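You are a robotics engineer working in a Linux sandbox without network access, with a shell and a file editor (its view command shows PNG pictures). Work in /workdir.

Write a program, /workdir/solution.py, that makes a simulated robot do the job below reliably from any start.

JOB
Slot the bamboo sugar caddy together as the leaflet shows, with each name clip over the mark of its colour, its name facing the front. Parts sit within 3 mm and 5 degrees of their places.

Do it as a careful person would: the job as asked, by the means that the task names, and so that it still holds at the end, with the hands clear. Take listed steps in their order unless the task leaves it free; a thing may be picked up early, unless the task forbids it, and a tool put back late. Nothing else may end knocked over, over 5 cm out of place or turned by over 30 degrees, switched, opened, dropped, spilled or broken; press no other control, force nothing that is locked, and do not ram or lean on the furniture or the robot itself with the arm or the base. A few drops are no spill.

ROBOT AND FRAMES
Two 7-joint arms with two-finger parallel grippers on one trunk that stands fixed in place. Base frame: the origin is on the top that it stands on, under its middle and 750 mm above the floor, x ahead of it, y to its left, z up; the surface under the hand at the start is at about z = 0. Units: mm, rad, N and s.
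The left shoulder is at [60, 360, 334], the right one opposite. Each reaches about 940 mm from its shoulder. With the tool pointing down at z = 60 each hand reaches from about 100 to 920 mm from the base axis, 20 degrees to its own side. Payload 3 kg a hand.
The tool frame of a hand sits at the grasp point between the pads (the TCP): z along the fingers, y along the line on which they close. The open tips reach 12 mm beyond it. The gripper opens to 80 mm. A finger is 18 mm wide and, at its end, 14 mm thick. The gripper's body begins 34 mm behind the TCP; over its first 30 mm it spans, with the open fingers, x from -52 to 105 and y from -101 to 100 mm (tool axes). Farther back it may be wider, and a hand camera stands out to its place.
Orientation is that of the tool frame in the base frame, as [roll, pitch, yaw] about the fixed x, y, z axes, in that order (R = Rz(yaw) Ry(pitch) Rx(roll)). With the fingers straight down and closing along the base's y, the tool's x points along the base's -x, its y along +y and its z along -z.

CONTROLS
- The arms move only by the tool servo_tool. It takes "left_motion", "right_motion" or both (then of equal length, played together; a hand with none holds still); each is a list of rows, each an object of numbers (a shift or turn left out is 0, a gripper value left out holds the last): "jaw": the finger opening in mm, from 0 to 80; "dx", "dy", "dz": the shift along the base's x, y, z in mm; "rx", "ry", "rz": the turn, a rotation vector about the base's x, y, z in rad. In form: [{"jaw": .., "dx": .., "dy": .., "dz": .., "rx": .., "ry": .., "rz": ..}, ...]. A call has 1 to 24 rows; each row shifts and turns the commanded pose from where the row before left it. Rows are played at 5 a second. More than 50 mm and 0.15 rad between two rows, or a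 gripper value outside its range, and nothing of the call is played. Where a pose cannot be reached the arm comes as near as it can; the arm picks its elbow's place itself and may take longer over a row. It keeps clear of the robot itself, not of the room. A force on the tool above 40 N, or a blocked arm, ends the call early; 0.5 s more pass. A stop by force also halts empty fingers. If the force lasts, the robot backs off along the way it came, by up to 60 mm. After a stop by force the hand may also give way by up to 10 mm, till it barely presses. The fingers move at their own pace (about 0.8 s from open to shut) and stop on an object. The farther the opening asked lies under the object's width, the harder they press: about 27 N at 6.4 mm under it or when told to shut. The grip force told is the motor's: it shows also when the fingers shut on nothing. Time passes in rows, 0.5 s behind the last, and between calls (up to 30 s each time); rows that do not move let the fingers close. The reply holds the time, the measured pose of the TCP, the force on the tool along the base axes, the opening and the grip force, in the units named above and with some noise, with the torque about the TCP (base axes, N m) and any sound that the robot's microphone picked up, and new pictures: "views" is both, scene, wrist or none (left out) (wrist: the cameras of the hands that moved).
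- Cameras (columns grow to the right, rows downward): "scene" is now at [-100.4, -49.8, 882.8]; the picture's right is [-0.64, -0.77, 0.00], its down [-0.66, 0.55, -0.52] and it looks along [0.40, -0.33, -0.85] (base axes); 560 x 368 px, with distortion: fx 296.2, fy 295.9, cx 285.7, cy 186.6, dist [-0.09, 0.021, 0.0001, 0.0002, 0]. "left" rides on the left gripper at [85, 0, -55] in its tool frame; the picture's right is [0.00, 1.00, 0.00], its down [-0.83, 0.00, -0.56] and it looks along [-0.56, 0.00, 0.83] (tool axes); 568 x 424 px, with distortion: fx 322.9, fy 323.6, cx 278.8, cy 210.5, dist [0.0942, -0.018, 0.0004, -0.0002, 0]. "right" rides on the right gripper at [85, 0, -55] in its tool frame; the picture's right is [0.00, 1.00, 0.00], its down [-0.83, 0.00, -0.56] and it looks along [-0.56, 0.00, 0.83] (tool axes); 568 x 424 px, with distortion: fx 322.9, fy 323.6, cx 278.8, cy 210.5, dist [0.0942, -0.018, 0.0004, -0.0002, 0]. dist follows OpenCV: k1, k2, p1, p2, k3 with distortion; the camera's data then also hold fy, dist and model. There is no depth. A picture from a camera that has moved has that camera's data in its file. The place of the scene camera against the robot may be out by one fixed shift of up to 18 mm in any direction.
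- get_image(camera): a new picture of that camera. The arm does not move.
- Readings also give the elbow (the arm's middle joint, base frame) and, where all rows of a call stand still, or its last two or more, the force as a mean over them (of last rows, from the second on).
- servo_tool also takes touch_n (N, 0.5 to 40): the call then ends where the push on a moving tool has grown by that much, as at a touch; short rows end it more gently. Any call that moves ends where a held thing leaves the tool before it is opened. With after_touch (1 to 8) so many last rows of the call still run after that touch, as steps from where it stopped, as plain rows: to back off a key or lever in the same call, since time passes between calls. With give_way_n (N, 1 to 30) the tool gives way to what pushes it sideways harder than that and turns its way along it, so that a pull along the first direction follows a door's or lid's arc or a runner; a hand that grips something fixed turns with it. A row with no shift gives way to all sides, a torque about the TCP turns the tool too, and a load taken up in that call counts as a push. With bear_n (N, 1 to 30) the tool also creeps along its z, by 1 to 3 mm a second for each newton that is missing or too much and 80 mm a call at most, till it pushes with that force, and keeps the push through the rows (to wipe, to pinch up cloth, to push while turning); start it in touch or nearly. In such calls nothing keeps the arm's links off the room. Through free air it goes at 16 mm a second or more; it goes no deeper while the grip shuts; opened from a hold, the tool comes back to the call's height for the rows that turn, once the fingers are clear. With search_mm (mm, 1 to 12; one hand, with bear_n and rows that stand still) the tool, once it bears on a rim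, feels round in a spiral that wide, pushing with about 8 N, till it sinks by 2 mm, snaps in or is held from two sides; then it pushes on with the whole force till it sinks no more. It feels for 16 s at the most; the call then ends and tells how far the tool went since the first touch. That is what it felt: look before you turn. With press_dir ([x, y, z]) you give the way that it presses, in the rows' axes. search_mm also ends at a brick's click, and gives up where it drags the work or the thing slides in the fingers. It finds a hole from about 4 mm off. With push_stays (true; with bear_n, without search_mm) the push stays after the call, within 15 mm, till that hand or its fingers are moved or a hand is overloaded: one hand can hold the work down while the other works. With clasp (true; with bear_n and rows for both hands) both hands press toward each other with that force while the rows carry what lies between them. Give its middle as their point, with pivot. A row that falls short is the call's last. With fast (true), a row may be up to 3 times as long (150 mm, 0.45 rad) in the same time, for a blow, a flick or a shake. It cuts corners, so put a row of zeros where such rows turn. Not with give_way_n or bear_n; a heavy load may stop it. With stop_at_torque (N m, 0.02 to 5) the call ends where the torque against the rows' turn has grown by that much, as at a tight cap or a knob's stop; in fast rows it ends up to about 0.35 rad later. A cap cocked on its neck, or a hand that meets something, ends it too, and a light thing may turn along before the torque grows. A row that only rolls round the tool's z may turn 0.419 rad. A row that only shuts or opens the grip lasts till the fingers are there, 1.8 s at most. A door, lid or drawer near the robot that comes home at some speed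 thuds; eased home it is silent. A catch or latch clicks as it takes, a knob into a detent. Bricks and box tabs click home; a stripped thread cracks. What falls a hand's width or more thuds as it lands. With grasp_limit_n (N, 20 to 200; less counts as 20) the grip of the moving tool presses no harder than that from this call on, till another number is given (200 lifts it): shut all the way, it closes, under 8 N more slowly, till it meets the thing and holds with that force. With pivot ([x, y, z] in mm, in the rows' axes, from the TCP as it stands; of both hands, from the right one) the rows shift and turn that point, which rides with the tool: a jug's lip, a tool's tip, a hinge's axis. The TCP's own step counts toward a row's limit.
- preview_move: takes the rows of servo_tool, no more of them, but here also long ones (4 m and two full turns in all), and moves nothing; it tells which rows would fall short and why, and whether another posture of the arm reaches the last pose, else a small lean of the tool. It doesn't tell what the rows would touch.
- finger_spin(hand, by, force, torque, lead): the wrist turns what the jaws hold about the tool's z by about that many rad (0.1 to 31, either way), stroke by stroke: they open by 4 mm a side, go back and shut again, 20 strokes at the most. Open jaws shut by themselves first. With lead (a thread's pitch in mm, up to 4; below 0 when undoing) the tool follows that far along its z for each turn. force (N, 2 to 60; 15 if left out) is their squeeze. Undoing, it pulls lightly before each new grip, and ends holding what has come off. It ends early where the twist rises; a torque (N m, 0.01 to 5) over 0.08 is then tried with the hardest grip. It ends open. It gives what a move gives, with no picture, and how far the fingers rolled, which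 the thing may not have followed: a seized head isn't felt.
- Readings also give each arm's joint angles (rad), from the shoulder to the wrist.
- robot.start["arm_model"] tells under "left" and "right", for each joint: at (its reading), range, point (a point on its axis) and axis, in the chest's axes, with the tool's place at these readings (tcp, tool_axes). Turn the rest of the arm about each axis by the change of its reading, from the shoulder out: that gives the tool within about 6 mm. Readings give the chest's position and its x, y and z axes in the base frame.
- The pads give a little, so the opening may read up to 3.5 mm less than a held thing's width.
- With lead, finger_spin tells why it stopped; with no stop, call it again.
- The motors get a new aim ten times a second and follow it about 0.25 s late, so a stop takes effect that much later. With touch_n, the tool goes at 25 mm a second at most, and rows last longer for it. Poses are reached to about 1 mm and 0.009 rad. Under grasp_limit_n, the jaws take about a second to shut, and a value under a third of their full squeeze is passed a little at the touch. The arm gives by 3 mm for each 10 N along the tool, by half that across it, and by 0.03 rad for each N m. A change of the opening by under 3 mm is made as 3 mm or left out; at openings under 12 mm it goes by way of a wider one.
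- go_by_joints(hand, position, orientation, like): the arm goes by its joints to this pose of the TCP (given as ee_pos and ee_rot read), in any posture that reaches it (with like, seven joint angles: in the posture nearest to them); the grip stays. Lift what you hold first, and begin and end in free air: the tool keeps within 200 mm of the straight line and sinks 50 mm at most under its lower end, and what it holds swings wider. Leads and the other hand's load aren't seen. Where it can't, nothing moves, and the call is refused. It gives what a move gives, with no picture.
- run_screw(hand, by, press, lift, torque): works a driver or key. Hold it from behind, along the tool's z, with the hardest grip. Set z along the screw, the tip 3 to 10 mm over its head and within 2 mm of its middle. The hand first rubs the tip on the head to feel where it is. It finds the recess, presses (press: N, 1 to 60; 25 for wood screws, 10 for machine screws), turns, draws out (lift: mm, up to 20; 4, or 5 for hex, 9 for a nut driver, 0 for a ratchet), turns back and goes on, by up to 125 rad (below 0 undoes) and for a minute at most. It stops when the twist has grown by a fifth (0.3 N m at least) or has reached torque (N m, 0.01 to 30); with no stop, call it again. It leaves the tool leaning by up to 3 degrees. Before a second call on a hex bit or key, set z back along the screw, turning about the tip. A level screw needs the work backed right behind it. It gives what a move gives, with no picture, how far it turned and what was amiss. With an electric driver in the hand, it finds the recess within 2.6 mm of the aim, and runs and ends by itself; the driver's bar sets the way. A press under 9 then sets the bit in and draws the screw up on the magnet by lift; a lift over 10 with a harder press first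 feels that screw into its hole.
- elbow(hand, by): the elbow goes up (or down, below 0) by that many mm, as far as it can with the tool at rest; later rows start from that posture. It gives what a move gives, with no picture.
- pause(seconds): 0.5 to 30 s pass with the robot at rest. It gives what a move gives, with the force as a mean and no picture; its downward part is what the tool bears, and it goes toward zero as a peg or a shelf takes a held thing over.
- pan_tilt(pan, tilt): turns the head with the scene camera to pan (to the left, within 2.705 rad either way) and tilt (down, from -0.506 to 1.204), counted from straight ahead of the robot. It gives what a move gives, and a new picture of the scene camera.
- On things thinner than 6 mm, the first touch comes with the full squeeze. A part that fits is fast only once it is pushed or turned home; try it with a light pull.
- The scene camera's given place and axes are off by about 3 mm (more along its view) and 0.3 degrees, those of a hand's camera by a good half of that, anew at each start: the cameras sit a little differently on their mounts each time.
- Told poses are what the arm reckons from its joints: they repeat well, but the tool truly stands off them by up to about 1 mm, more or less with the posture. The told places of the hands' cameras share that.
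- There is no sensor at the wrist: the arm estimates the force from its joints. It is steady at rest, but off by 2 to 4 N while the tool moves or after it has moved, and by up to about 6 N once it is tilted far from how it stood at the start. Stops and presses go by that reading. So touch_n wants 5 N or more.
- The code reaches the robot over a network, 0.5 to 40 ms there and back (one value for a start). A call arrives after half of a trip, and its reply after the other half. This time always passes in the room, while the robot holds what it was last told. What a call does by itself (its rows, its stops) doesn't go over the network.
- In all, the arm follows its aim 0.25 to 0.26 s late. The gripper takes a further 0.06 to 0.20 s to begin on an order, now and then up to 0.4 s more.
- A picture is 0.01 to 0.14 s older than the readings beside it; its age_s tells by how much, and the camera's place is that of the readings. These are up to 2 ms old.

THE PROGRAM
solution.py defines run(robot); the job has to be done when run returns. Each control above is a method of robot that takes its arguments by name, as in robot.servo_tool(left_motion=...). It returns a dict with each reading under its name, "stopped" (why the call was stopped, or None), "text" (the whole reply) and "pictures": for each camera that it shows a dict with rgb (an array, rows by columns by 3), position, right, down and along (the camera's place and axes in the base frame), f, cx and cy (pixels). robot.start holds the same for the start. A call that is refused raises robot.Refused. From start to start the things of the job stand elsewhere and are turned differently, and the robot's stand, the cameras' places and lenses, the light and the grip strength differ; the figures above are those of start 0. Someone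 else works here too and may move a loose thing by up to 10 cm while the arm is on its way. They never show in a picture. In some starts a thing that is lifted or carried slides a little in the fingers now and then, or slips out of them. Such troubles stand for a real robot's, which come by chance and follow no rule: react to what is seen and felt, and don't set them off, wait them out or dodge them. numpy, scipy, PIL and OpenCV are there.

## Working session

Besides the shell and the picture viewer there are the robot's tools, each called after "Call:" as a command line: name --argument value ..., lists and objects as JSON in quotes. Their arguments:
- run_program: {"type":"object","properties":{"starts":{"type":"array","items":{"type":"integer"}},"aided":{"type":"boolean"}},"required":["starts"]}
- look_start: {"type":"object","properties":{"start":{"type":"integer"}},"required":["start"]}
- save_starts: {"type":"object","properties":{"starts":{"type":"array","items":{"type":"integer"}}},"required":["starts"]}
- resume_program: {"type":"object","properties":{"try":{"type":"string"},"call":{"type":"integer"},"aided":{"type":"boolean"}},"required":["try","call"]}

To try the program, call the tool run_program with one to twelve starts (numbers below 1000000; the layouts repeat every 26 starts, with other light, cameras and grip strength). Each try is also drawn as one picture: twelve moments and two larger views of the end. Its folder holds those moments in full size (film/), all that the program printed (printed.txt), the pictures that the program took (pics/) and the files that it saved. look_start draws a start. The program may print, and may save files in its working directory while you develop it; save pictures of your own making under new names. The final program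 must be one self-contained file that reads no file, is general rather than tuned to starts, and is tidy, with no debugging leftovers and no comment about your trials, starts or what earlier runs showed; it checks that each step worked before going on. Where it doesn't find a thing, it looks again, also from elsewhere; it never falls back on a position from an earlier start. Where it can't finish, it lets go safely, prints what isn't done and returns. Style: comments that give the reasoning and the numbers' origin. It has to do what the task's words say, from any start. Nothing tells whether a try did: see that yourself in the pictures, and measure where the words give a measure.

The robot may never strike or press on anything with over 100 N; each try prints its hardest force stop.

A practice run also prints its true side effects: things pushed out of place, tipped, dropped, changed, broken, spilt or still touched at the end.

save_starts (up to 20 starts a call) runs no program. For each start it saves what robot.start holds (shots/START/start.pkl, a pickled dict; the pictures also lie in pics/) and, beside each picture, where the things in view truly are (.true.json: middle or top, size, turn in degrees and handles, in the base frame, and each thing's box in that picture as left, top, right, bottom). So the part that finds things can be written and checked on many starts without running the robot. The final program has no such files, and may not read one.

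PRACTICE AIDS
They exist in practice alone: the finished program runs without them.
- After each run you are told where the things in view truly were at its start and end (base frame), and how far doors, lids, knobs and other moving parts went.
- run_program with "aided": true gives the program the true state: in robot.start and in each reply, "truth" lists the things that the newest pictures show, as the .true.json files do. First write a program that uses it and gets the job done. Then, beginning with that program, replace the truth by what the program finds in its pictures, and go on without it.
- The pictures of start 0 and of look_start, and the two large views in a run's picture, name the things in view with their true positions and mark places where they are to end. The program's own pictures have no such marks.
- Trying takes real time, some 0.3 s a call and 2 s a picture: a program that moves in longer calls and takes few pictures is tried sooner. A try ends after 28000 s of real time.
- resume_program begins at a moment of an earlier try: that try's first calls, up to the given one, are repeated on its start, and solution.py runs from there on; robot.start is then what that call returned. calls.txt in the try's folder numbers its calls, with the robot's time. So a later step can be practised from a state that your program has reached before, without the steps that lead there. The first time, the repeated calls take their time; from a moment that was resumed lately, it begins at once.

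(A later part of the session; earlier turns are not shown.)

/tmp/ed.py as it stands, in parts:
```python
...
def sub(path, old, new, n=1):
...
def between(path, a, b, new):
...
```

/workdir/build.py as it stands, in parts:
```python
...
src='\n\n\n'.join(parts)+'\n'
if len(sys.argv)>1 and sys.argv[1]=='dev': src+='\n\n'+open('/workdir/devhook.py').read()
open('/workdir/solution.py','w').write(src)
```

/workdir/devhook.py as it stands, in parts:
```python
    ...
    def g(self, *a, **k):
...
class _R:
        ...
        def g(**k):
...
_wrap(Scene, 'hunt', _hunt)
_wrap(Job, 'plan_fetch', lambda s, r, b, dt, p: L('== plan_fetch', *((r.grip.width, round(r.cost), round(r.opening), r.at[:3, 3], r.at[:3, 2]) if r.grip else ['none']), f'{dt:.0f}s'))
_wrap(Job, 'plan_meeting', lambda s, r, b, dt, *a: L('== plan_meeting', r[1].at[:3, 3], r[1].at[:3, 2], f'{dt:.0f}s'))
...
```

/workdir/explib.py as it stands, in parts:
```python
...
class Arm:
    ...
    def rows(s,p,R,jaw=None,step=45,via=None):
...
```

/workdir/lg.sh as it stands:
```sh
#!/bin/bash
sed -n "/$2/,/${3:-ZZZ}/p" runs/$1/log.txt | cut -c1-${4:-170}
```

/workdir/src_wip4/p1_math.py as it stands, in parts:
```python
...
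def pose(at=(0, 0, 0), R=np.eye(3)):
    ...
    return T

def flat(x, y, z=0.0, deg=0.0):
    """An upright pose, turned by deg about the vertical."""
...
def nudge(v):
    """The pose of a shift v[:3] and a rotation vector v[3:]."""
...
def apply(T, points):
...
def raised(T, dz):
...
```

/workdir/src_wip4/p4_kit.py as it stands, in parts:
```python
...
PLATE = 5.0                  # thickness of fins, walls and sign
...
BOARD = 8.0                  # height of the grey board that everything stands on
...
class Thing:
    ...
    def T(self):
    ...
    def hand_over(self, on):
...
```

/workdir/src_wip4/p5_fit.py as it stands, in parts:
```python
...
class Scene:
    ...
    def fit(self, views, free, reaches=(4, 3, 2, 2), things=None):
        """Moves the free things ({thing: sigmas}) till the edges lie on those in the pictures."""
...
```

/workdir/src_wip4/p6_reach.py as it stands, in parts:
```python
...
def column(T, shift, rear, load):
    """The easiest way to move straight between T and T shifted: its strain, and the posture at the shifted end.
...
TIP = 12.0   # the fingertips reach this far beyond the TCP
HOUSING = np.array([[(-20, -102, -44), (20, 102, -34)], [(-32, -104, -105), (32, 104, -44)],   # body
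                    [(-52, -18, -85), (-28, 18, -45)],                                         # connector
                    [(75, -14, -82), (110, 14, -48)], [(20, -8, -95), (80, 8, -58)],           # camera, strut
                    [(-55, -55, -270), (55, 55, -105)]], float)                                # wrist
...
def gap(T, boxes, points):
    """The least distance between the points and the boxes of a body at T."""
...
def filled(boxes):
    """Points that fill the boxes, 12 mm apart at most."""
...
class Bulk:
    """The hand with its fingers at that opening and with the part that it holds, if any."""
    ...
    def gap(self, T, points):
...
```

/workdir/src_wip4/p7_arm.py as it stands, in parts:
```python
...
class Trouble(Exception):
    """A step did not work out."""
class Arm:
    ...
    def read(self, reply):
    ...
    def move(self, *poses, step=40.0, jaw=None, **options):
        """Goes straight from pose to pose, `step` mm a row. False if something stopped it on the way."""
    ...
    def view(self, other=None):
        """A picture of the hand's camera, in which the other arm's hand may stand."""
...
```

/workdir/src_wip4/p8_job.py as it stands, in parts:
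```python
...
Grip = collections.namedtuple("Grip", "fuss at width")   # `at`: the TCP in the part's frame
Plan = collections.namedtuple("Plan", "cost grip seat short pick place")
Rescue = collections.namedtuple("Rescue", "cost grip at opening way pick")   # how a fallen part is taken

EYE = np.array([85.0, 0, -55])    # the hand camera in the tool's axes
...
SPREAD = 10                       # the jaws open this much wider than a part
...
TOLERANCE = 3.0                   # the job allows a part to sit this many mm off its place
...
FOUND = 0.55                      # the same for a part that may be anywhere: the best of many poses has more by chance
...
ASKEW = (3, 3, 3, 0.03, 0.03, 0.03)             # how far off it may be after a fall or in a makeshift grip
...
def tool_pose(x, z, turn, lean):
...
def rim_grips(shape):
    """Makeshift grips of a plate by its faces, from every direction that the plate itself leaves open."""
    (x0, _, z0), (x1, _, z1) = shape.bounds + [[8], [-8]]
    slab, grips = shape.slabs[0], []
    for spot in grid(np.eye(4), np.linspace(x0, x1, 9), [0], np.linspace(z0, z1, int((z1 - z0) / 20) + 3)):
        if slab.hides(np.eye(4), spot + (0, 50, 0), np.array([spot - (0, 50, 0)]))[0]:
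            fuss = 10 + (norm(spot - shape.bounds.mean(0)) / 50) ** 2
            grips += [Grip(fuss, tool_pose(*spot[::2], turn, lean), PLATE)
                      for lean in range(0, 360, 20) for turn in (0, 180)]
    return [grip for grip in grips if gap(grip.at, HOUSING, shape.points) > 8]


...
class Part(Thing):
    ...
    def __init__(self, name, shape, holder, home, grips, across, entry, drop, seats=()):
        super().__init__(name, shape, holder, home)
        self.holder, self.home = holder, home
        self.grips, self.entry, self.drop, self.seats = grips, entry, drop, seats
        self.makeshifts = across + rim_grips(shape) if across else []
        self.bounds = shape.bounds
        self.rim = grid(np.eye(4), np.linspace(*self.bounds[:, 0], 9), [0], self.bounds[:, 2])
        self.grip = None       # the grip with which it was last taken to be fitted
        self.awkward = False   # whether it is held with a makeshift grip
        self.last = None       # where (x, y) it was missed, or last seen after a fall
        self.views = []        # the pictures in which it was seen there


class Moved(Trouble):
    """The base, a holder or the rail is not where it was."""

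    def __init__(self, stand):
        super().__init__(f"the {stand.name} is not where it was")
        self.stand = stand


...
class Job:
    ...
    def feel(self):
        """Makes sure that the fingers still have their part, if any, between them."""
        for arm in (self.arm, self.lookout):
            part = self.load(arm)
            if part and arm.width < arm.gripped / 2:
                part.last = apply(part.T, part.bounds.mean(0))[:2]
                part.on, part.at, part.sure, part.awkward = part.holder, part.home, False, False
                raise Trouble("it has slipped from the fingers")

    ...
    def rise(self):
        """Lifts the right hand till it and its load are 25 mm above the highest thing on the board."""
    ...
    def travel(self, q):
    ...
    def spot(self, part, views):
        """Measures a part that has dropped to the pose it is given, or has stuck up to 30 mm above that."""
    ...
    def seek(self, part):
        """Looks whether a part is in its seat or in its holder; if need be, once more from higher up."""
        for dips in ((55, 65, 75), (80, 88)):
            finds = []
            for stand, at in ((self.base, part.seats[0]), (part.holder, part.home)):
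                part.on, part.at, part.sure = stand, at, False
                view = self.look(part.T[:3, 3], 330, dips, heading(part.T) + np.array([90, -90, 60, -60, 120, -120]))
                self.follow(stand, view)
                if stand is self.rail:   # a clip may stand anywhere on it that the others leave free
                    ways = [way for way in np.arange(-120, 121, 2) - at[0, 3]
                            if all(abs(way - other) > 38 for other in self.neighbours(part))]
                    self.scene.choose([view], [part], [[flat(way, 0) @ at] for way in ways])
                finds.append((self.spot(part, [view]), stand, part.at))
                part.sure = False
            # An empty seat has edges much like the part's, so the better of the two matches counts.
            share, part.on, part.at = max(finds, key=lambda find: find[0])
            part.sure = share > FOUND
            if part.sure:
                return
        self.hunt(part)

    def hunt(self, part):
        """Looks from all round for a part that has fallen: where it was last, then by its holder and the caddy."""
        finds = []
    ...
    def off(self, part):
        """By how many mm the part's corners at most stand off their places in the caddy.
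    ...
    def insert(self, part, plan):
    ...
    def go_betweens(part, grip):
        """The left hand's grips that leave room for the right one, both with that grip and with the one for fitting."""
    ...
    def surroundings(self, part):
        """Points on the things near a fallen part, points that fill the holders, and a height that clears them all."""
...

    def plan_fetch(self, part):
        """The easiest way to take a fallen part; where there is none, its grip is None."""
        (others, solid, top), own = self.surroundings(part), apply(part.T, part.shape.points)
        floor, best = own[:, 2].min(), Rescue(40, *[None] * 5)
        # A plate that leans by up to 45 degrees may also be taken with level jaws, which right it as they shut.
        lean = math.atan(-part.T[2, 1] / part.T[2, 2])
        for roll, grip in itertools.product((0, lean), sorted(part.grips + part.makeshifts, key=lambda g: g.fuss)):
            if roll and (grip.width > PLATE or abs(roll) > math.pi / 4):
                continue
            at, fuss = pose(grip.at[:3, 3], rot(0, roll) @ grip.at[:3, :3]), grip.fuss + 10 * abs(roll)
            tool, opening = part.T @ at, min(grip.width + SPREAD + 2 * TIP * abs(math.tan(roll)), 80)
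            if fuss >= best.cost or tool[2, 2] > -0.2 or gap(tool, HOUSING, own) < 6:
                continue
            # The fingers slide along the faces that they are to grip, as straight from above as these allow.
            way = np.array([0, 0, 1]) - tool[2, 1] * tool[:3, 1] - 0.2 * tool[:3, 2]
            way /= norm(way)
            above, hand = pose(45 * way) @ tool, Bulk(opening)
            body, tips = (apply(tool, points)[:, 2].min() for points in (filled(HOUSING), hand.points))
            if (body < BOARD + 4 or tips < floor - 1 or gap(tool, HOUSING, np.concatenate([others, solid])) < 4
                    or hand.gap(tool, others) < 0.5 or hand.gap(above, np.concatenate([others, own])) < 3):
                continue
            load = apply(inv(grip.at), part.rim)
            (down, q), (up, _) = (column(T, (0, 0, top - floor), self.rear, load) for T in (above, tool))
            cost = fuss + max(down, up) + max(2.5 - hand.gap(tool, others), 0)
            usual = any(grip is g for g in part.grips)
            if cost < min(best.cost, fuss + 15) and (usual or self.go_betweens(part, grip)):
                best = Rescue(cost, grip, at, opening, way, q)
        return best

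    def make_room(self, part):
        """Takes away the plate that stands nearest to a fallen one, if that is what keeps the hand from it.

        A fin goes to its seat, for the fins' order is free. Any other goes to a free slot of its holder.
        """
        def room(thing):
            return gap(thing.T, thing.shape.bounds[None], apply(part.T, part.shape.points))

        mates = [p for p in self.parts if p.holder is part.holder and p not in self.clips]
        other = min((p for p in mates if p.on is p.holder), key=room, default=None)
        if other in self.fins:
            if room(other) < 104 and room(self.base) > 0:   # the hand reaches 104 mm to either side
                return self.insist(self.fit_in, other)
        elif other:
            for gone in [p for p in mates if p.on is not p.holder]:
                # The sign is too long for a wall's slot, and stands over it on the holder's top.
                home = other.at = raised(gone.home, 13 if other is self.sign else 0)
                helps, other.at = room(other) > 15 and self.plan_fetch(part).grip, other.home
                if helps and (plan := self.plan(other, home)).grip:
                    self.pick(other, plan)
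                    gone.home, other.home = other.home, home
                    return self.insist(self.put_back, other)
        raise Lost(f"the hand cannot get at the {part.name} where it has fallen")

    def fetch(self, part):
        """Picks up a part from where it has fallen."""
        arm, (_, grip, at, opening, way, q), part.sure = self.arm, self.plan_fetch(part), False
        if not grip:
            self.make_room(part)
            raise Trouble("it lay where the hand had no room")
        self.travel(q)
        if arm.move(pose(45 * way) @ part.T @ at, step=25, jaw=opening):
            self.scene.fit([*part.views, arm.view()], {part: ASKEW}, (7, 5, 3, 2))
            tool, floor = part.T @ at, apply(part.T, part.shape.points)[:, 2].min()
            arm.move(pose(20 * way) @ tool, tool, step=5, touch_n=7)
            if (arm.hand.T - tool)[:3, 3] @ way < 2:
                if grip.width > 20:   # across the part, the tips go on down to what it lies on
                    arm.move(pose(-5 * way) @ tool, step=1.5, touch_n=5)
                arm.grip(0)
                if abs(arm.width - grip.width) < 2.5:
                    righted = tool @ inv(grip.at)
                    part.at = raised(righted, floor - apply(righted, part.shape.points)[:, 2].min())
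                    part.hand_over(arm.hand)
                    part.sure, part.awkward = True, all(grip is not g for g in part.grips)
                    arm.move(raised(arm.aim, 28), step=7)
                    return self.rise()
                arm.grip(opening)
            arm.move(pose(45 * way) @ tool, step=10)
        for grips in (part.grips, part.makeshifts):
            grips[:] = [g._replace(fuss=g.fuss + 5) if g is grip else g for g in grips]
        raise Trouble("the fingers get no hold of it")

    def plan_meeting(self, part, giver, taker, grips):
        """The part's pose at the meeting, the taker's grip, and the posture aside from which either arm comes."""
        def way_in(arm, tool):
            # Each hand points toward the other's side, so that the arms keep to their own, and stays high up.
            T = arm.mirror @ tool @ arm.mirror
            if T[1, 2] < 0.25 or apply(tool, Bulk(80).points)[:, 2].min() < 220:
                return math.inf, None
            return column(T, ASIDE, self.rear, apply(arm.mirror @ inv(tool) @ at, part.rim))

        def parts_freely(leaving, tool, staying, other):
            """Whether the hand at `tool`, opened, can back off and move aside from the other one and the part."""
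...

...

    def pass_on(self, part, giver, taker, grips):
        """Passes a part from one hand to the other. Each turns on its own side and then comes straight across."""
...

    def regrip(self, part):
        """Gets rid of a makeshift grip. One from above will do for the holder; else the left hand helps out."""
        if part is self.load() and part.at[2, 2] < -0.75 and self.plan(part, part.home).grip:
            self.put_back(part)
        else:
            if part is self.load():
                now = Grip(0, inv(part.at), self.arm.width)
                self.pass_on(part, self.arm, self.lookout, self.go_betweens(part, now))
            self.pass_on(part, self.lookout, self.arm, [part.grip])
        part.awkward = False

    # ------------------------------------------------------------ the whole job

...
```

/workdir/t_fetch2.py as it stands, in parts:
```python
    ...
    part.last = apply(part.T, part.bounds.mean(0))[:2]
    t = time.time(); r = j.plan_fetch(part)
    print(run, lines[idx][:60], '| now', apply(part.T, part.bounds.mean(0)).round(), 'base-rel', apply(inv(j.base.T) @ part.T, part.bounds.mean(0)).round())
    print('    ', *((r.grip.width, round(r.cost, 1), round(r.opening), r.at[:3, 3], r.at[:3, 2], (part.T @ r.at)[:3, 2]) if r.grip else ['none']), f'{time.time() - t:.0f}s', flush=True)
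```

```bash
cd /workdir && ./lg.sh 031_start35 "== plan_fetch" "TROUBLE" 170 | head -44 | grep -v "^ view"; echo ======; ./lg.sh 031_start32 "== plan_fetch" "HUNT fin 1 0.39" 170 | grep -v "^ view" | grep -v swing | head -70
```

```text
== plan_fetch 5.0 17 32 [-21.8 0. 76.2] [-0.6 0.4 -0.6] 3s
  swing right [313.9 -486. 303. ] [0.33, -0.39, -0.59, 2.47, -0.33, 1.73, -0.09] dq 0.01 w 0.0
  move r [314.2 -486.5 138.2] err [0. -0.6 -0.2] [0. -0.1 0.1] F [0.5 1.8 2.2] [0.03, 0.27, 0.52] w 31.9
   fit fin 3 [0.2 -0.1 0.1 0. 0.1 0. ] 0.68of234 agr 0.67 [330.4 -530.1 30.9] 0.8 T [0.1 -0.1 0.9] tilt 35/-1.2
   STOP touch call 133
  move r [309.4 -486.5 93.6] 7 err [3.6 -0.3 23.4] [0. -0.2 0. ] F [1.5 1. 1.2] [0.04, 0.25, 0.34] w 31.9
  move r [314.5 -486.4 138.3] err [-0.9 0.7 0.3] [0. -0.2 0. ] F [-0.6 -0.3 -2. ] [0.15, 0.28, 0.17] w 31.9
  TROUBLE the fingers get no hold of it
== plan_fetch 5.0 17 32 [-21.8 0. 76.2] [-0.3 0.5 -0.8] 3s
  swing right [311.8 -486.4 303.1] [-0.27, -0.6, -0.09, 2.67, -0.18, 1.41, -3.44] dq 0.05 w 31.9
  move r [311.6 -486.5 138.3] err [0.1 0.1 0.1] [-0.1 -0.1 -0.1] F [-2.1 0.8 2.3] [-0.01, -0.11, 0.3] w 31.9
   fit fin 3 [0. -0.3 0.2 0. 0. 0. ] 0.71of269 agr 0.68 [330.2 -530.3 31. ] 0.8 T [0.5 0.1 0.9] tilt 35/-1.0
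   STOP touch call 152
  move r [308.9 -486.7 93.7] 7 err [2.1 0.6 22.7] [-0.1 -0.2 -0.1] F [-0.3 0.7 1.5] [0.02, 0.02, 0.16] w 31.9
  move r [311.7 -486.6 138.6] err [-0.8 -0.2 -0.4] [0. 0. 0.3] F [-0.9 0.6 -1.5] [0.07, 0.12, 0.03] w 31.9
  TROUBLE the fingers get no hold of it
== plan_fetch 5.0 17 32 [-21.8 0. 76.2] [-0.3 0.5 -0.8] 2s
  swing right [311.6 -486.3 303.9] [-0.29, -0.59, -0.08, 2.67, -0.17, 1.41, -0.3] dq 0.0 w 31.9
  move r [311.8 -486.5 138.7] err [0.5 0. -0.1] [0.1 0.2 0.1] F [-2. 2.1 1.8] [-0.05, -0.11, 0.24] w 31.9
   fit fin 3 [0.1 -0.2 0.2 -0.1 0.1 0. ] 0.68of269 agr 0.67 [330.3 -530.1 31.2] 0.8 T [0.3 0.1 0.6] tilt 35/-1.2
   STOP touch call 171
  move r [309.3 -486.5 93.9] 7 err [2.1 -0.5 22.2] [-0.1 0.1 0.1] F [-0.1 1.3 2.4] [0.1, 0.02, 0.22] w 31.9
  move r [312. -486.4 138.8] err [-1.4 0.6 0.7] [0.1 0. 0. ] F [-0.6 1.2 0.7] [0.08, 0.13, 0.15] w 31.9
  TROUBLE the fingers get no hold of it
== plan_fetch 5.0 19 32 [-43.5 0. 76.2] [-0.3 0.5 -0.8] 3s
  swing right [370.4 -478.6 445.5] [-0.06, -0.62, -0.24, 2.32, -0.09, 1.61, -1.0] dq 0.01 w 31.9
  swing right [290.3 -487.1 303.6] [0.51, -0.95, -0.79, 2.68, -0.58, 1.67, -2.99] dq 0.01 w 31.9
  move r [290.1 -486.8 138.8] err [0. -0.5 0.7] [0. -0.1 -0.2] F [-1.2 0.5 0.8] [-0.01, -0.04, 0.16] w 31.9
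   fit fin 3 [0. -0.2 0.1 -0.1 -0.1 -0.1] 0.69of269 agr 0.68 [330.2 -530.2 30.9] 0.8 T [0.5 0. 0.9] tilt 35/-1.1
   STOP touch call 191
  move r [287.3 -486.9 94. ] 7 err [2.3 0.1 32.1] [0.2 -0.3 -0.3] F [0.2 1.2 2.6] [0.2, -0.07, 0.2] w 31.9
  move r [290. -486.9 138.9] err [-0.4 -0.3 -0.3] [-0.1 0.1 0.4] F [-2. 1.1 1.8] [0.22, -0.13, 0.04] w 31.9
  TROUBLE the fingers get no hold of it
== plan_fetch 5.0 19 32 [-65.2 0. 92. ] [-0.6 0.4 -0.6] 3s
  swing right [271. -478. 317.2] [-0.28, -0.49, -0.03, 2.59, -0.22, 1.73, -0.27] dq 0.0 w 31.9
  move r [270.8 -478. 151.9] err [-0.5 0. 0. ] [0.1 -0.2 0. ] F [-0.4 1.7 1.2] [0.12, 0.03, 0.4] w 31.9
   fit fin 3 [-0.1 -0.1 0.2 -0.1 0.3 0.1] 0.70of265 agr 0.69 [330.2 -530. 30.9] 0.7 T [0.2 -0.1 0.8] tilt 35/-1.4
  move r [266.1 -477.9 107.7] 7 err [0.3 -0.4 -0.2] [0.1 -0.1 0.1] F [-1.3 0.9 0.2] [0.13, 0.14, 0.38] w 31.9
  grip r 0 21.6 F [-2.7 -1.4 5.1]
======
== plan_fetch 5.0 18 30 [-65.2 0. 92. ] [-0.6 0.4 -0.6] 2s
  move r [278.2 -370.5 154.7] err [0. 0.1 0.1] [0.1 0.1 0.1] F [0.4 0.7 -1.5] [0.08, -0.1, 0.26] w 29.9
   fit fin 1 [0. -0.1 0. 0. -0.1 0. ] 0.69of261 agr 0.68 [338.4 -418.3 31.3] 1.7 T [-1.3 -0.6 -0.2] tilt 33/-1.0
  move r [273. -370.7 110. ] 7 err [-0.3 0.1 0.5] [0. 0.2 0.1] F [0.7 1.6 -0.4] [0.06, -0.11, 0.28] w 29.9
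  grip r 0 20.5 F [-0.3 4.5 0.5]
  grip r 30.294787571893938 30.7 F [1. 1.4 -1.1]
  move r [278.1 -370.6 154.7] err [-0.6 0.1 0.1] [-0.2 0. -0.1] F [1.4 0.1 -2.3] [0.16, 0.09, 0.23] w 30.7
  TROUBLE the fingers get no hold of it
  move r [278.1 -370.6 199.7] err [-1.1 -0.2 0.1] [-0.2 0. -0.1] F [1.1 1.2 -2.7] [0.1, 0.0, 0.31] w 30.7
== hunt
   HUNT fin 1 0.72 [338.2 -396.1 69.6] tilt 29 T [-1.2 0. 0.4] tilt 29/0.4 14s
== fetch
== plan_fetch 5.0 19 28 [87. 0. 44.5] [0. 0.5 -0.9] 3s
  move r [425.2 -395.5 115.3] err [-0.2 0.3 -0.1] [0.1 0. -0.1] F [0. 0.8 -0.2] [-0.06, -0.03, 0.1] w 27.6
   fit fin 1 [0. -0.2 0.2 0. 0. -0.1] 0.71of287 agr 0.71 [338.6 -417.6 30.9] 0.3 T [-1.2 0.1 0.2] tilt 29/0.5
  move r [425.2 -395.7 70.7] 7 err [-0.3 0.2 0. ] [0.1 -0.2 -0.2] F [0.3 -0.6 1.6] [0.1, -0.1, 0.17] w 27.6
  grip r 0 4.9 F [0.8 -5.5 5.4]
  move r [425.2 -395.7 98.7] err [0.5 0. 0.3] [0.1 -0.1 -0.2] F [0.1 2.2 -0.8] [-0.21, -0.12, 0.02] w 4.4
  move r [425.2 -395.7 238.1] err [0. 0.1 0.3] [0.1 -0.1 -0.2] F [-0.7 1.4 -1.4] [-0.07, -0.2, 0.01] w 4.4
== regrip
== plan fin 1 cost 2.1 fuss 0.0 short 0 [87.5 -1.6 41.2] lean 0 w 4.4 0.0s
== put_back
== plan fin 1 cost 2.1 fuss 0.0 short 0 [87.5 -1.6 41.2] lean 0 w 4.4 0.0s
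   fit fin holder [0.3 0.2 -0.3 0. 0. 0. ] 0.75of565 agr 0.72 [350.1 -749.8 7.7] 0.4 T [-1.2 -0.2 0.3] tilt 0/-0.0
  move r [437.2 -685.9 111.9] err [-0.2 0.4 -0.2] [0. -0.1 -0.1] F [-0.6 1.7 -0.7] [-0.22, -0.16, 0.06] w 4.4
   snap fin holder [-1. -1. 0. 0. 0. -0.]
   fit fin holder [0.4 0.5 0.3 0. 0. 0. ] 0.70of262 agr 0.67 [349.6 -750.3 8. ] 0.3 T [-0.6 0.4 0. ] tilt 0/-0.0
   track fin 1 [0. -0.6 -0.1 0. 0.2 -0.3] 0.36 [0.36] T [-0.7 -2.8 -0.1] tilt 5/-0.3 
   STOP touch call 101
  move r [436.6 -685.4 67.6] 15 err [0.6 -0.7 12. ] [0.1 -0.2 0.3] F [-1.8 1. -0.3] [-0.01, -0.3, 0.11] w 4.4
  move r [436.6 -685.4 67.6] 15 err [-0.2 0.3 3.8] [-0.2 0.1 -0.2] F [0.7 1.1 7.7] [-0.05, -0.04, 0.12] w 4.4
  grip r 14.4 14.6 F [-1.3 1.2 1.2]
  move r [436.6 -685.4 107.6] err [-1.6 0.6 0.7] [-0.2 0.1 -0.3] F [-0.3 0.5 -2.1] [-0.01, -0.14, -0.07] w 14.6
  move r [436.6 -685.4 196.6] err [-1.1 0.6 0.6] [-0.2 0.1 -0.3] F [0. 1.2 -1.6] [-0.03, 0.03, -0.01] w 14.6
== plan fin 1 cost 1.7 fuss 1.4 short 0 [0. 0. 67.] lean 24 w 5.0 0.2s
   snap fin holder [-1. -1. 0. 0. 0. 1.]
   fit fin holder [-0.1 0.3 -0.3 0. 0. -0.1] 0.62of607 agr 0.57 [348.5 -751.1 7.6] 1.3 T [-1.5 0.1 0.4] tilt 0/-0.0
  move r [347. -686.1 137.6] err [-0.7 -0.3 -0.3] [-0.1 -0.2 0.1] F [0.5 0.6 -2.3] [-0.02, -0.09, 0.14] w 14.6
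   fit fin holder [-0.3 0.1 0.4 0. 0. 0. ] 0.56of401 agr 0.49 [348.2 -750.9 8. ] 1.2 T [-1.2 0. 0. ] tilt 0/-0.0
   fit fin 1 [-0.1 0. 0. 0. 0. 0.3] 0.13of102 T [-0.4 -65.1 0.5] tilt 0/-0.0
   track fin 1 [0.1 0.2 0. 0. 0. 0.1] 0.14 [0.14] T [-0.7 -65.3 0.5] tilt 0/-0.0 
  TROUBLE it does not stand where it did
  move r [347. -686.1 199.3] err [-0.5 -0.2 -0.2] [-0.1 -0.2 0.1] F [-0.6 0.9 -1.5] [0.12, -0.24, 0.03] w 14.6
== seek
   snap caddy base [0. 12. 0. 0. 0. 2.1]
   fit caddy base [0.4 1.6 0.6 0. 0. 0.8] 0.26of619 agr 0.16 [339. -466.4 9. ] 3.3 T [-1.6 6.5 -0.5] tilt 0/-0.0
  TROUBLE the caddy base is not where it was
== refind
   search caddy base [338.7 -459.6 8.4] 3.8 0.76 2.5s
== seek
   snap caddy base [0. -1. 0. 0. 0. 0.]
   fit caddy base [-0.4 0.5 -0.2 0. 0. 0. ] 0.80of374 agr 0.76 [338.3 -460.1 8.2] 3.8 T [-1.3 0.2 0.3] tilt 0/-0.0
   track fin 1 [-0.1 0. 10. -0.2 -0.4 0. ] 0.10 [0.11] T [-20.4 -236.9 -55.4] tilt 105/0.4 off 10.8
   fit fin holder [0.3 -0.4 -0.3 0. 0. 0. ] 0.78of554 agr 0.74 [348.5 -751.3 7.7] 1.2 T [-1.4 0.3 0.3] tilt 0/-0.0
   track fin 1 [-4.1 -0.1 -0.4 0.3 -7.1 0.1] 0.15 [0.17] T [9.2 -64.3 0.8] tilt 0/7.1 
   snap caddy base [0. 1. 0. 0. 0. 0.]
   fit caddy base [-0.1 -0.1 0.1 0. 0. 0. ] 0.73of484 agr 0.66 [338.2 -459.2 8.3] 3.9 T [-1.3 -0.7 0.2] tilt 0/0.0
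   track fin 1 [0. -0.1 6.1 0.1 -0.4 0. ] 0.08 [0.09] T [-20.4 -237.7 -50.5] tilt 105/0.4 off 6.8
   snap fin holder [0. 1. 0. 0. 0. -0.]
   fit fin holder [0. -0.3 0.2 0. 0. 0.1] 0.72of466 agr 0.70 [348.4 -750.6 7.9] 1.3 T [-1.4 -0.3 0.1] tilt 0/-0.0
   track fin 1 [-3.8 -0.2 -3.1 0.1 -6.7 0.1] 0.11 [0.12] T [-11.8 46.2 -42. ] tilt 105/6.7 
== hunt
   HUNT fin 1 0.39 [502.1 -417.8 112.8] tilt 95 T [-1.7 193.7 222.1] tilt 105/69.1 14s
== plan_fetch 30 13 40 [42. -12. -11.] [0. 1. -0.] 1s
  move r [375.5 -685.6 94.6] err [-0.4 -0.1 0.2] [0.1 -0.1 0.1] F [-0.1 -0.4 -0.8] [0.03, -0.08, -0.01] w 40.6
   fit fin 1 [0.1 -0.2 -0.1 0.2 -0.2 0.4] 0.73of285 agr 0.70 [333. -682.5 35.6] 3.3 T [-0.5 0.3 -0.4] tilt 105/-0.7
  move r [375.6 -687.6 49.5] 7 err [-0.4 0.1 0.2] [-0.1 0.1 0. ] F [-0.3 1.5 1.5] [-0.09, -0.07, 0.05] w 40.6
  move r [375.6 -687.8 44.5] 5 err [-0.4 0. 0.5] [-0.1 0.1 0. ] F [-0.5 0.1 0.7] [0.04, -0.12, 0.04] w 40.6
  grip r 0 29.1 F [-1. 0.8 1.5]
  move r [375.6 -687.8 72.5] err [-0.1 -0.6 0. ] [-0.1 0.2 0. ] F [-1.7 1.2 -1.6] [-0.16, -0.23, 0.1] w 29.1
```

```bash
cd /workdir && ./lg.sh 031_start26 "DROP low" "ENTER" 150 | grep -v "^ view" | grep -v swing | grep -v "fit wall holder" | grep -v "snap" | head -70
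```

```text
DROP low cross wall f 0.17 call 385
   SOUND ['heard: thud'] call 386
  move r [434.2 -313.6 225.5] err [-0.2 0.2 0.2] [0. 0. -0.1] F [0.4 1.7 -0.4] [-0.3, -0.17, -0.03] w 10.9
  TROUBLE it has slipped from the fingers
== seek
   fit caddy base [0.3 -0.2 0.6 0. 0. 0. ] 0.66of916 agr 0.57 [275.6 -512.8 7.7] -1.8 T [0.4 -0.2 0.8] tilt 0/-0.0
   track low cross wall [1. 0.1 27.1 0. 0. 0. ] 0.17 [0.19] T [252.8 -68.4 -24.6] tilt 0/-0.0 off 27.2
   track low cross wall [-1. 0.1 7.1 -0.1 0.5 0. ] 0.53 [0.59] T [-36.2 -6.5 5.9] tilt 0/-0.5 
   fit caddy base [-0.2 0.1 0.3 0. 0. 0. ] 0.76of999 agr 0.73 [275.4 -512.7 8.1] -1.8 T [0.6 -0.3 0.4] tilt 0/-0.0
   track low cross wall [0.1 -0.7 0.5 0.4 0. 0. ] 0.21 [0.21] T [253.4 -67.8 2. ] tilt 0/-0.0 off 1.2
   track low cross wall [4.2 0.1 31.9 0.4 -0.9 -0.1] 0.58 [0.64] T [-40.4 -6. -18. ] tilt 0/0.9 
== plan low cross wall cost 2.3 fuss 0.6 short 28 [0. 0. 42.] lean 16 w 5.0 3.2s
  move r [429.2 -223.5 131.3] err [-0.4 -0.3 0. ] [0.1 -0.2 0. ] F [0.4 1.2 1.7] [-0.04, 0.05, 0.16] w 15.0
   fit low cross wall [-0.1 0.3 0. 0.1 0. -0.2] 0.51of90 T [-40.6 -6.8 -17.9] tilt 0/0.9
   track low cross wall [0. 0. 0. 0.2 0. 0.1] 0.56 [0.56] T [-40.6 -6.7 -17.9] tilt 0/0.9 
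   STOP touch call 405
  move r [429.3 -223.8 86.6] 7 err [0.8 0.8 4.1] [0.2 0.2 -0.2] F [0.2 1. 1.3] [-0.08, 0.07, 0.16] w 15.0
  TROUBLE the fingers met something
  move r [430.1 -223. 198.4] err [-0.9 -0.2 0. ] [0. 0. -0.] F [1.3 1.9 -0.6] [-0.02, 0.13, 0.05] w 15.0
== seek
   fit caddy base [0.2 -0.1 -0.3 0. 0. 0. ] 0.69of881 agr 0.65 [275.6 -512.7 7.8] -1.8 T [0.4 -0.3 0.7] tilt 0/-0.0
   track low cross wall [-1.2 0. 26.9 0.1 -0.8 -0.1] 0.19 [0.21] T [254.9 -68. -28.2] tilt 0/0.8 off 28.6
   track low cross wall [-0.2 0.1 7.1 -0.1 0.5 0. ] 0.53 [0.59] T [-36.8 -6.3 5.8] tilt 0/-0.5 
   fit caddy base [0.2 0.1 0.4 0. 0. 0. ] 0.76of997 agr 0.73 [275.8 -512.6 8.2] -1.8 T [0.2 -0.4 0.3] tilt 0/-0.0
   track low cross wall [-0.1 -0.6 0.5 0.5 0. 0. ] 0.21 [0.21] T [253.6 -67.5 2. ] tilt 0/-0.0 off 1.2
   track low cross wall [3.6 0.3 32.8 0.4 -1.4 0. ] 0.55 [0.61] T [-39.7 -5.9 -18.8] tilt 0/1.4 
== plan low cross wall cost 2.3 fuss 0.2 short 28 [0. 0. 42.] lean 8 w 5.0 2.7s
  move r [428.8 -224.8 132.4] err [-0.5 0.1 -0.2] [0. -0.1 -0.2] F [0.1 1.3 1.2] [-0.11, 0.03, 0.08] w 15.0
   fit low cross wall [-0.1 0.2 0. 0.1 0. -0.1] 0.44of98 T [-39.5 -6.6 -18.6] tilt 0/1.4
   track low cross wall [0. 0. 0. 0.2 0. 0. ] 0.46 [0.46] T [-39.4 -6.6 -18.6] tilt 0/1.4 
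  move r [429.2 -225.2 87.6] 7 err [-0.4 0.3 1.9] [0.2 0. 0.1] F [1.6 0.7 6.4] [-0.09, 0.18, 0.0] w 15.0
  grip r 0 0.0 F [0.5 1.6 6.5]
  grip r 15.0 15.0 F [0.4 1.7 1. ]
  TROUBLE it slips from the fingers
  move r [429.2 -225.2 197.5] err [-1.1 0.8 -0.2] [0.2 0. 0.1] F [1.1 2.4 0. ] [-0.27, 0.15, 0.1] w 15.0
== seek
   fit caddy base [0.1 -0.1 -0.2 0. 0. 0. ] 0.69of879 agr 0.63 [275.9 -512.8 7.9] -1.8 T [0. -0.2 0.6] tilt 0/-0.0
   track low cross wall [-1.3 0.2 26.2 -0.1 0.4 0. ] 0.15 [0.17] T [254.9 -67.2 -22.2] tilt 0/-0.4 off 27.1
   track low cross wall [-1.1 0.1 7.2 -0.1 0.4 0. ] 0.53 [0.59] T [-35.7 -5.2 5.7] tilt 0/-0.4 
   fit caddy base [-0.3 0.1 0.3 0. 0. 0. ] 0.76of998 agr 0.73 [275.7 -512.6 8.2] -1.8 T [0.3 -0.4 0.3] tilt 0/-0.0
   track low cross wall [0. -0.6 0.4 0.4 0. 0.1] 0.21 [0.21] T [253.5 -66.9 2. ] tilt 0/-0.0 off 1.3
   track low cross wall [0. 0.3 31.9 0.5 -0.9 0. ] 0.58 [0.64] T [-36.2 -5. -18.1] tilt 0/0.9 
== plan low cross wall cost 2.4 fuss 0.2 short 28 [0. 0. 42.] lean -8 w 5.0 2.7s
  move r [429. -228. 131.4] err [-0.4 0.2 0.3] [0. 0. -0.] F [0.3 0.3 0.5] [-0.07, 0.07, -0.01] w 15.0
   fit low cross wall [0.2 0. 0. 0. 0. 0. ] 0.33of112 T [-36.5 -5.2 -18.1] tilt 0/0.9
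   track low cross wall [0.2 0. 0. 0. 0. 0. ] 0.33 [0.33] T [-36.7 -5.2 -18.1] tilt 0/0.9 
  TROUBLE it does not stand where it did
  move r [429. -228. 197.7] err [-0.6 -0.2 0.2] [0. 0. 0.1] F [0.3 1. 0.1] [-0.06, 0.25, 0.05] w 15.0
== seek
   fit caddy base [-0.1 -0.1 -0.2 0. 0. 0. ] 0.68of880 agr 0.61 [275.6 -512.7 8. ] -1.8 T [0.4 -0.3 0.5] tilt 0/-0.0
   track low cross wall [-1.4 0.1 27. 0. 0.4 0. ] 0.17 [0.19] T [254.9 -67.6 -23.1] tilt 0/-0.4 off 27.9
   track low cross wall [-1. 0.1 7.2 -0.1 0.4 0. ] 0.53 [0.59] T [-36.1 -5.3 6. ] tilt 0/-0.4 
   fit caddy base [0.1 -0.2 0. 0. 0. 0. ] 0.77of995 agr 0.73 [275.8 -512.9 8. ] -1.8 T [0.2 -0.1 0.5] tilt 0/-0.0
   track low cross wall [0. -0.6 0.4 0.3 0. 0.1] 0.21 [0.21] T [253.7 -66.7 2.1] tilt 0/-0.0 off 1.1
   track low cross wall [4.7 0.3 32.8 0.4 -1.4 0. ] 0.56 [0.62] T [-40.8 -4.6 -18.5] tilt 0/1.4 
== plan low cross wall cost 2.4 fuss 0.2 short 28 [0. 0. 42.] lean 8 w 5.0 2.5s
  move r [429.4 -224.2 132.1] err [0.2 0. -0.1] [-0.1 -0.1 0.1] F [-0.1 0.7 -0.3] [-0.14, 0.17, 0.03] w 15.0
   fit low cross wall [0. 0.4 0. -0.2 0. -0.3] 0.45of92 T [-40.5 -5.5 -18.2] tilt 0/1.4
   track low cross wall [0.1 -0.2 0. -0.4 0. 0. ] 0.54 [0.54] T [-40.5 -5.4 -18.3] tilt 0/1.4 
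   STOP touch call 463
  move r [428.8 -224.1 87.2] 7 err [0.9 -0.1 2.4] [-0.1 0. 0. ] F [0.2 1.1 0.4] [-0.27, 0.08, 0.0] w 15.0
  TROUBLE the fingers met something
  move r [429.7 -224.2 197.6] err [-0.5 0. -0.3] [0. 0. 0.] F [-0.4 2. -0.9] [-0.23, 0.23, -0.07] w 15.0
== seek
   fit caddy base [0. 0.1 0. 0. 0. 0. ] 0.68of881 agr 0.63 [275.7 -512.8 8. ] -1.9 T [0.3 -0.2 0.5] tilt 0/-0.0
   track low cross wall [0.8 0. 25.9 0. 1. 0. ] 0.18 [0.21] T [253. -66.9 -19.7] tilt 0/-1.0 off 27.9
   track low cross wall [-0.1 0.1 7.2 -0.1 0.4 0. ] 0.52 [0.58] T [-36.2 -5.6 5.8] tilt 0/-0.4 
   fit caddy base [-0.1 -0.1 -0.1 0. 0. 0. ] 0.78of995 agr 0.75 [275.6 -512.9 7.9] -1.8 T [0.4 -0.1 0.6] tilt 0/-0.0
   track low cross wall [-0.1 -0.5 0.4 0.3 0. 0.1] 0.22 [0.22] T [253.9 -66.9 2.2] tilt 0/-0.0 off 1.0
   track low cross wall [2.6 0.5 32.7 0.5 -1.4 0. ] 0.57 [0.63] T [-38.6 -5. -18.6] tilt 0/1.4 
```

```bash
cd /workdir && python3 - <<'E'
import sys; sys.path.insert(0,'/tmp')
from ed import *
J='/workdir/src/p8_job.py'
sub(J,'''Rescue = collections.namedtuple("Rescue", "cost grip at opening way pick")   # how a fallen part is taken
''','''Rescue = collections.namedtuple("Rescue", "cost grip roll opening way pick")   # how a fallen part is taken
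''')
between(J,'''        self.last = None ''','''

class Moved(''','''        self.fallen = None     # where (x, y) it was missed, or last seen after that fall
        self.views = []        # the pictures in which it was seen there

    def righting(self, grip, roll):
        """The tool's poses for a grip of the leaning part, before and after it is rolled up about its lowest edge."""
        points = apply(self.T, self.shape.points)
        foot = points[points[:, 2].argmin()]
        after = nudge(np.r_[foot, roll * self.T[:3, 0]]) @ pose(-foot) @ self.T @ grip.at
        return pose((self.T @ grip.at)[:3, 3], after[:3, :3]), after
''')
s=open(J).read().replace('part.last','part.fallen'); open(J,'w').write(s)
between(J,'    def plan_fetch(self, part):','    def make_room(','''    def plan_fetch(self, part):
        """The easiest way to take a fallen part; where there is none, its grip is None."""
        (others, solid, top), own = self.surroundings(part), apply(part.T, part.shape.points)
        floor, best = own[:, 2].min(), Rescue(40, *[None] * 5)
        # A plate that leans by up to 45 degrees may also be taken between level jaws, which first push it upright.
        lean = math.atan(-part.T[2, 1] / part.T[2, 2])
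        for roll, grip in itertools.product((0, lean), sorted(part.grips + part.makeshifts, key=lambda g: g.fuss)):
            fuss = grip.fuss + 10 * abs(roll)
            if fuss >= best.cost or (roll and (grip.width > PLATE or abs(roll) > math.pi / 4)):
                continue
            (tool, upright), opening = part.righting(grip, roll), grip.width + SPREAD + 2 * TIP * abs(math.tan(roll))
            if tool[2, 2] > -0.2 or gap(tool, HOUSING, own) < 6:
                continue
            # The fingers slide along the faces that they are to grip, as straight from above as these allow.
            way = np.array([0, 0, 1]) - tool[2, 1] * tool[:3, 1] - 0.2 * tool[:3, 2]
            way /= norm(way)
            above, hand = pose(45 * way) @ tool, Bulk(min(opening, 80))
            body, tips = (apply(tool, points)[:, 2].min() for points in (filled(HOUSING), hand.points))
            if body < BOARD + 4 or tips < floor - 1 or gap(tool, HOUSING, np.concatenate([others, solid])) < 4:
                continue
            # The shut fingers would meet whatever else stands between the open ones.
            room = min(hand.gap(tool, others), hand.gap(upright, others), Bulk(grip.width).gap(tool, others))
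            if room < 0.5 or hand.gap(above, np.concatenate([others, own])) < 3:
                continue
            load = apply(inv(grip.at), part.rim)
            (down, q), (up, _) = (column(T, (0, 0, top - floor), self.rear, load) for T in (above, upright))
            cost, usual = fuss + max(down, up) + max(2.5 - room, 0), any(grip is g for g in part.grips)
            if cost < min(best.cost, fuss + 15) and (usual or self.go_betweens(part, grip)):
                best = Rescue(cost, grip, roll, opening, way, q)
        return best

''')
between(J,'    def fetch(self, part):','    def plan_meeting(','''    def fetch(self, part):
        """Picks up a part from where it has fallen."""
        arm, (_, grip, roll, opening, way, q), part.sure = self.arm, self.plan_fetch(part), False
        if not grip:
            self.make_room(part)
            raise Trouble("it lay where the hand had no room")
        self.travel(q)
        if arm.move(pose(45 * way) @ part.righting(grip, roll)[0], step=25, jaw=opening):
            self.scene.fit([*part.views, arm.view()], {part: ASKEW}, (7, 5, 3, 2))
            tool, upright = part.righting(grip, roll)
            arm.move(pose(20 * way) @ tool, tool, step=5, touch_n=7)
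            if (arm.hand.T - tool)[:3, 3] @ way < 2:
                if grip.width > 20:   # across the part, the tips go on down to what it lies on
                    arm.move(pose(-5 * way) @ tool, step=1.5, touch_n=5)
                elif roll:
                    arm.move(upright, step=4, touch_n=5)
                arm.grip(0)
                if abs(arm.width - grip.width) < 2.5:
                    part.at = upright @ inv(grip.at)
                    part.hand_over(arm.hand)
                    part.sure, part.fallen, part.awkward = True, None, all(grip is not g for g in part.grips)
                    arm.move(raised(arm.aim, 28), step=7)
                    return self.rise()
                arm.grip(opening)
            arm.move(pose(45 * way) @ arm.aim, step=10)
        for grips in (part.grips, part.makeshifts):
            grips[:] = [g._replace(fuss=g.fuss + 5) if g is grip else g for g in grips]
        raise Trouble("the fingers get no hold of it")

''')
between(J,'    def regrip(self, part):','    # ------------------------------------------------------------ the whole job','''    def regrip(self, part):
        """Trades a makeshift grip for the one that suits the part's seat, by way of the left hand."""
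        if part is self.load():
            self.pass_on(part, self.arm, self.lookout, self.go_betweens(part, Grip(0, inv(part.at), self.arm.width)))
        self.pass_on(part, self.lookout, self.arm, [part.grip])
        part.awkward = False

''')
sub(J,'''            part.sure = share > FOUND
            if part.sure:
                return
        self.hunt(part)
''','''            part.sure = share > FOUND
            if part.sure:
                break
        # A part that has fallen onto its holder may stand beside its slot, and still match it in good part.
        if not part.sure or (part.fallen is not None and self.off(part) >= TOLERANCE):
            self.hunt(part)
''')
D='/workdir/devhook.py'
sub(D,"r.at[:3, 3], r.at[:3, 2])","r.grip.at[:3, 3], r.grip.at[:3, 2], 'roll', round(math.degrees(r.roll)))")
sub('/workdir/t_fetch2.py',"r.at[:3, 3], r.at[:3, 2], (part.T @ r.at)[:3, 2])","r.grip.at[:3, 3], r.grip.at[:3, 2], round(r.roll, 2))")
for f in ('t_fetch2.py','t_why.py'):
    s=open(f).read().replace('part.last','part.fallen'); open(f,'w').write(s)
E
python3 build.py dev; timeout 500 python3 t_fetch2.py 030_start26:2  030_start27:0 030_start32:0 030_start35:0; timeout 200 python3 t_fetch.py 0 7 10 16 17 | cut -c1-200
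```

```text
030_start26    HUNT fin 2 0.67 [287.8 -513.6 25.9] tilt 90 T [1.2 -1.1 - | now [ 288. -514.   26.] base-rel [12. -0. 19.]
     30 15.4 40 [ 42. -12. -11.] [ 0.  1. -0.] 0 1s
030_start27    HUNT fin 2 0.63 [326.9 -519.9 26.4] tilt 90 T [0.1 0.6 0. | now [ 327. -520.   26.] base-rel [  0. -55.  18.]
     30 17.2 40 [ 42.    12.09 -10.48] [-0.   -0.98 -0.17] 0 1s
030_start32    HUNT fin 1 0.74 [338.6 -394.3 69. ] tilt 33 T [-0.6 0.2 0 | now [ 339. -394.   69.] base-rel [ 0. 86. 60.]
     none 7s
030_start35    HUNT fin 3 0.73 [330.6 -504.5 67.1] tilt 35 T [0.4 -0.1 1 | now [ 331. -504.   67.] base-rel [ -0. -28.  59.]
     none 9s
0 high cross wall tilt 34 z [26.0, 111.0]: odd w 5.0 open 15 fuss 15.3 at [-107.    0.   92.] z [ 0.6 -0.  -0.8] strain 2.8 36s
     85 left at [27.  0. 22.] z [ 0. -0.  1.] strains [0.2, 0.7] back strains [0.2, 0.7] 20s
7 high cross wall tilt 19 z [24.0, 120.0]: odd w 5.0 open 15 fuss 15.3 at [-107.    0.   92.] z [ 0.9 -0.  -0.5] strain 0.0 14s
     92 left at [27.  0. 22.] z [ 0. -0.  1.] strains [0.3, 0.7] back strains [0.7, 1.1] 20s
10 fin 1 tilt 0 z [8.0, 119.0]: odd w 5.0 open 15 fuss 13.0 at [87.  0. 44.] z [ 0.  0. -1.] strain 0.0 5s
     82 left at [44.  0. 13.] z [-0.3  0.   0.9] strains [0.2, 0.5] back strains [0.6, 0.6] 19s
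16 fin 1 tilt 39 z [22.0, 113.0]: -> no grip
17 fin 3 tilt 22 z [26.0, 131.0]: -> no grip
```

```bash
cd /workdir && python3 - <<'E'
import sys; sys.path.insert(0,'/tmp')
from ed import *
J='/workdir/src/p8_job.py'
sub(J,'''            grips += [Grip(fuss, tool_pose(*spot[::2], turn, lean), PLATE)
                      for lean in range(0, 360, 20) for turn in (0, 180)]
''','''            grips += [Grip(fuss + short / 2, tool_pose(*spot[::2], turn, lean) @ flat(0, 0, -short), PLATE)
                      for lean in range(0, 360, 20) for turn in (0, 180) for short in (0, 7)]
''')
E
python3 build.py dev; timeout 500 python3 t_fetch2.py 030_start32:0 030_start35:0; timeout 200 python3 t_fetch.py 16 17 | cut -c1-200
```

```text
030_start32    HUNT fin 1 0.74 [338.6 -394.3 69. ] tilt 33 T [-0.6 0.2 0 | now [ 339. -394.   69.] base-rel [ 0. 86. 60.]
     none 10s
030_start35    HUNT fin 3 0.73 [330.6 -504.5 67.1] tilt 35 T [0.4 -0.1 1 | now [ 331. -504.   67.] base-rel [ -0. -28.  59.]
     none 10s
16 fin 1 tilt 39 z [22.0, 113.0]: -> no grip
17 fin 3 tilt 22 z [26.0, 131.0]: odd w 5.0 open 15 fuss 15.2 at [68.  0. 51.] z [-0.3  0.  -0.9] strain 0.4 5s
     212 left at [44.  0. 13.] z [-0.3  0.   0.9] strains [0.1, 0.5] back strains [0.6, 0.7] 14s
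```

```bash
cd /workdir && cat > t_why2.py <<'E'
exec(open('t_fetch2.py').read().replace("    t = time.time(); r = j.plan_fetch(part)", "    break").split("    print(run,")[0])
self = j
(others, solid, top), own = self.surroundings(part), apply(part.T, part.shape.points); floor = own[:,2].min()
lean = math.atan(-part.T[2, 1] / part.T[2, 2]); rows = []
for roll in (0, lean):
  for grip in part.grips + part.makeshifts:
    if roll and grip.width > PLATE: continue
    (tool, upright), opening = part.righting(grip, roll), grip.width + SPREAD + 2 * TIP * abs(math.tan(roll))
    if tool[2, 2] > -0.2 or gap(tool, HOUSING, own) < 6: continue
    way = np.array([0, 0, 1]) - tool[2, 1] * tool[:3, 1] - 0.2 * tool[:3, 2]; way /= norm(way)
    above, hand = pose(45 * way) @ tool, Bulk(min(opening, 80))
    m = (apply(tool, filled(HOUSING))[:, 2].min() - 12, apply(tool, hand.points)[:, 2].min() - floor + 1, gap(tool, HOUSING, np.concatenate([others, solid])) - 4, hand.gap(tool, others) - 0.5, hand.gap(upright, others) - .5, Bulk(grip.width).gap(tool, others) - .5, hand.gap(above, np.concatenate([others, own])) - 3)
    rows.append(((np.array(m) < 0).sum() + grip.fuss / 100, roll, grip, m, above, upright))
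rows.sort(key=lambda r: r[0])
for s, roll, grip, m, above, upright in rows[:10]:
    load = apply(inv(grip.at), part.rim)
    cols = [round(float(column(T, (0, 0, top - floor), self.rear, load)[0]),1) for T in (above, upright)]
    print('   w', grip.width, round(roll, 2), 'fuss', round(grip.fuss,1), grip.at[:3,3].round(), grip.at[:3,2].round(1), np.round(m,1), cols, len(self.go_betweens(part, grip)))
E
python3 t_why2.py 030_start32:0; python3 t_why2.py 030_start35:0
```

```text
   w 5.0 0.57 fuss 10.2 [22.  0. 44.] [-0.3  0.  -0.9] [79.8 35.   6.3 -0.5 16.8  0.1  4.2] [0.0, 0.0] 240
   w 5.0 0.57 fuss 10.2 [22.  0. 44.] [-0.3  0.  -0.9] [61.7 35.   6.3 -0.5 16.8  0.1  4.2] [0.0, 0.0] 224
   w 5.0 0.57 fuss 10.9 [44.  0. 60.] [-0.3  0.  -0.9] [92.7 47.9 23.3 -0.5 21.2  2.1 24.3] [0.0, 0.0] 244
   w 5.0 0.57 fuss 10.9 [44.  0. 60.] [-0.3  0.  -0.9] [74.6 47.9 26.4 -0.5 21.2  2.1 24.3] [0.0, 0.0] 228
   w 5.0 0.57 fuss 12.6 [-65.   0.  92.] [-0.6  0.  -0.8] [97.9 75.9  1.6  3.3 10.  -0.5  0.8] [0.0, 0.0] 199
   w 5.0 0.57 fuss 13.1 [87.  0. 29.] [-0.3  0.  -0.9] [65.2 20.4  6.9 -0.5 15.   7.2  8.9] [0.0, 0.0] 188
   w 5.0 0.57 fuss 13.1 [87.  0. 29.] [-0.3  0.  -0.9] [47.2 20.4  6.9 -0.5 15.   7.2  8.9] [0.0, 0.0] 188
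   w 5.0 0.57 fuss 13.8 [24.  0. 67.] [-0.3  0.  -0.9] [98.6 53.8 11.7 -0.5 21.3  0.1 22.6] [0.0, 0.7] 244
   w 5.0 0.57 fuss 13.8 [24. -0. 67.] [-0.3  0.  -0.9] [80.5 53.8 24.7 -0.5 21.3  0.1 22.6] [0.0, 0.0] 233
   w 5.0 0.57 fuss 13.9 [-87.   0.  92.] [ 0.9 -0.  -0.5] [77.3 70.4  4.6  2.7  7.7 -0.5  0.2] [inf, inf] 154
   w 5.0 0.6 fuss 10.6 [-22.   0.  76.] [ 0.  0. -1.] [115.2  62.9   3.9   2.3  11.7  -0.5  15. ] [18.9, 6.8] 207
   w 5.0 0.6 fuss 10.6 [-22.   0.  76.] [ 0.  0. -1.] [115.2  62.9   3.9   2.3  11.7  -0.5  15. ] [27.2, 6.3] 227
   w 5.0 0.6 fuss 10.6 [-22.   0.  76.] [-0.3  0.  -0.9] [105.1  60.5  14.5   2.3  13.8  -0.5  18.2] [0.3, 0.1] 234
   w 5.0 0.6 fuss 10.6 [-22.   0.  76.] [-0.6  0.  -0.8] [81.6 59.8  3.6  2.3 13.5 -0.5 17.4] [0.6, 0.1] 226
   w 5.0 0.6 fuss 10.6 [-22.   0.  76.] [-0.3  0.  -0.9] [87.4 60.5 14.5  2.3 13.8 -0.5 18.2] [0.3, 0.3] 240
   w 5.0 0.6 fuss 11.2 [-44.   0.  76.] [-0.3  0.  -0.9] [105.4  60.7   2.    2.    9.8  -0.5   9.5] [1.6, 0.4] 222
   w 5.0 0.6 fuss 11.2 [-44.   0.  76.] [-0.3  0.  -0.9] [87.7 60.7  2.   2.   9.8 -0.5  9.5] [1.6, 0.4] 240
   w 5.0 0.6 fuss 12.6 [-65.   0.  92.] [-0.3  0.  -0.9] [118.7  74.    6.    9.5   1.7  -0.5  17. ] [8.5, 2.2] 209
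   w 5.0 0.6 fuss 12.6 [-65.   0.  92.] [-0.6  0.  -0.8] [95.2 73.3  5.   8.5 10.5 -0.5 15.5] [0.0, 0.7] 199
   w 5.0 0.6 fuss 12.6 [-65.   0.  92.] [-0.3  0.  -0.9] [101.   74.    6.    9.5   1.7  -0.5  17. ] [8.9, 2.3] 213
```

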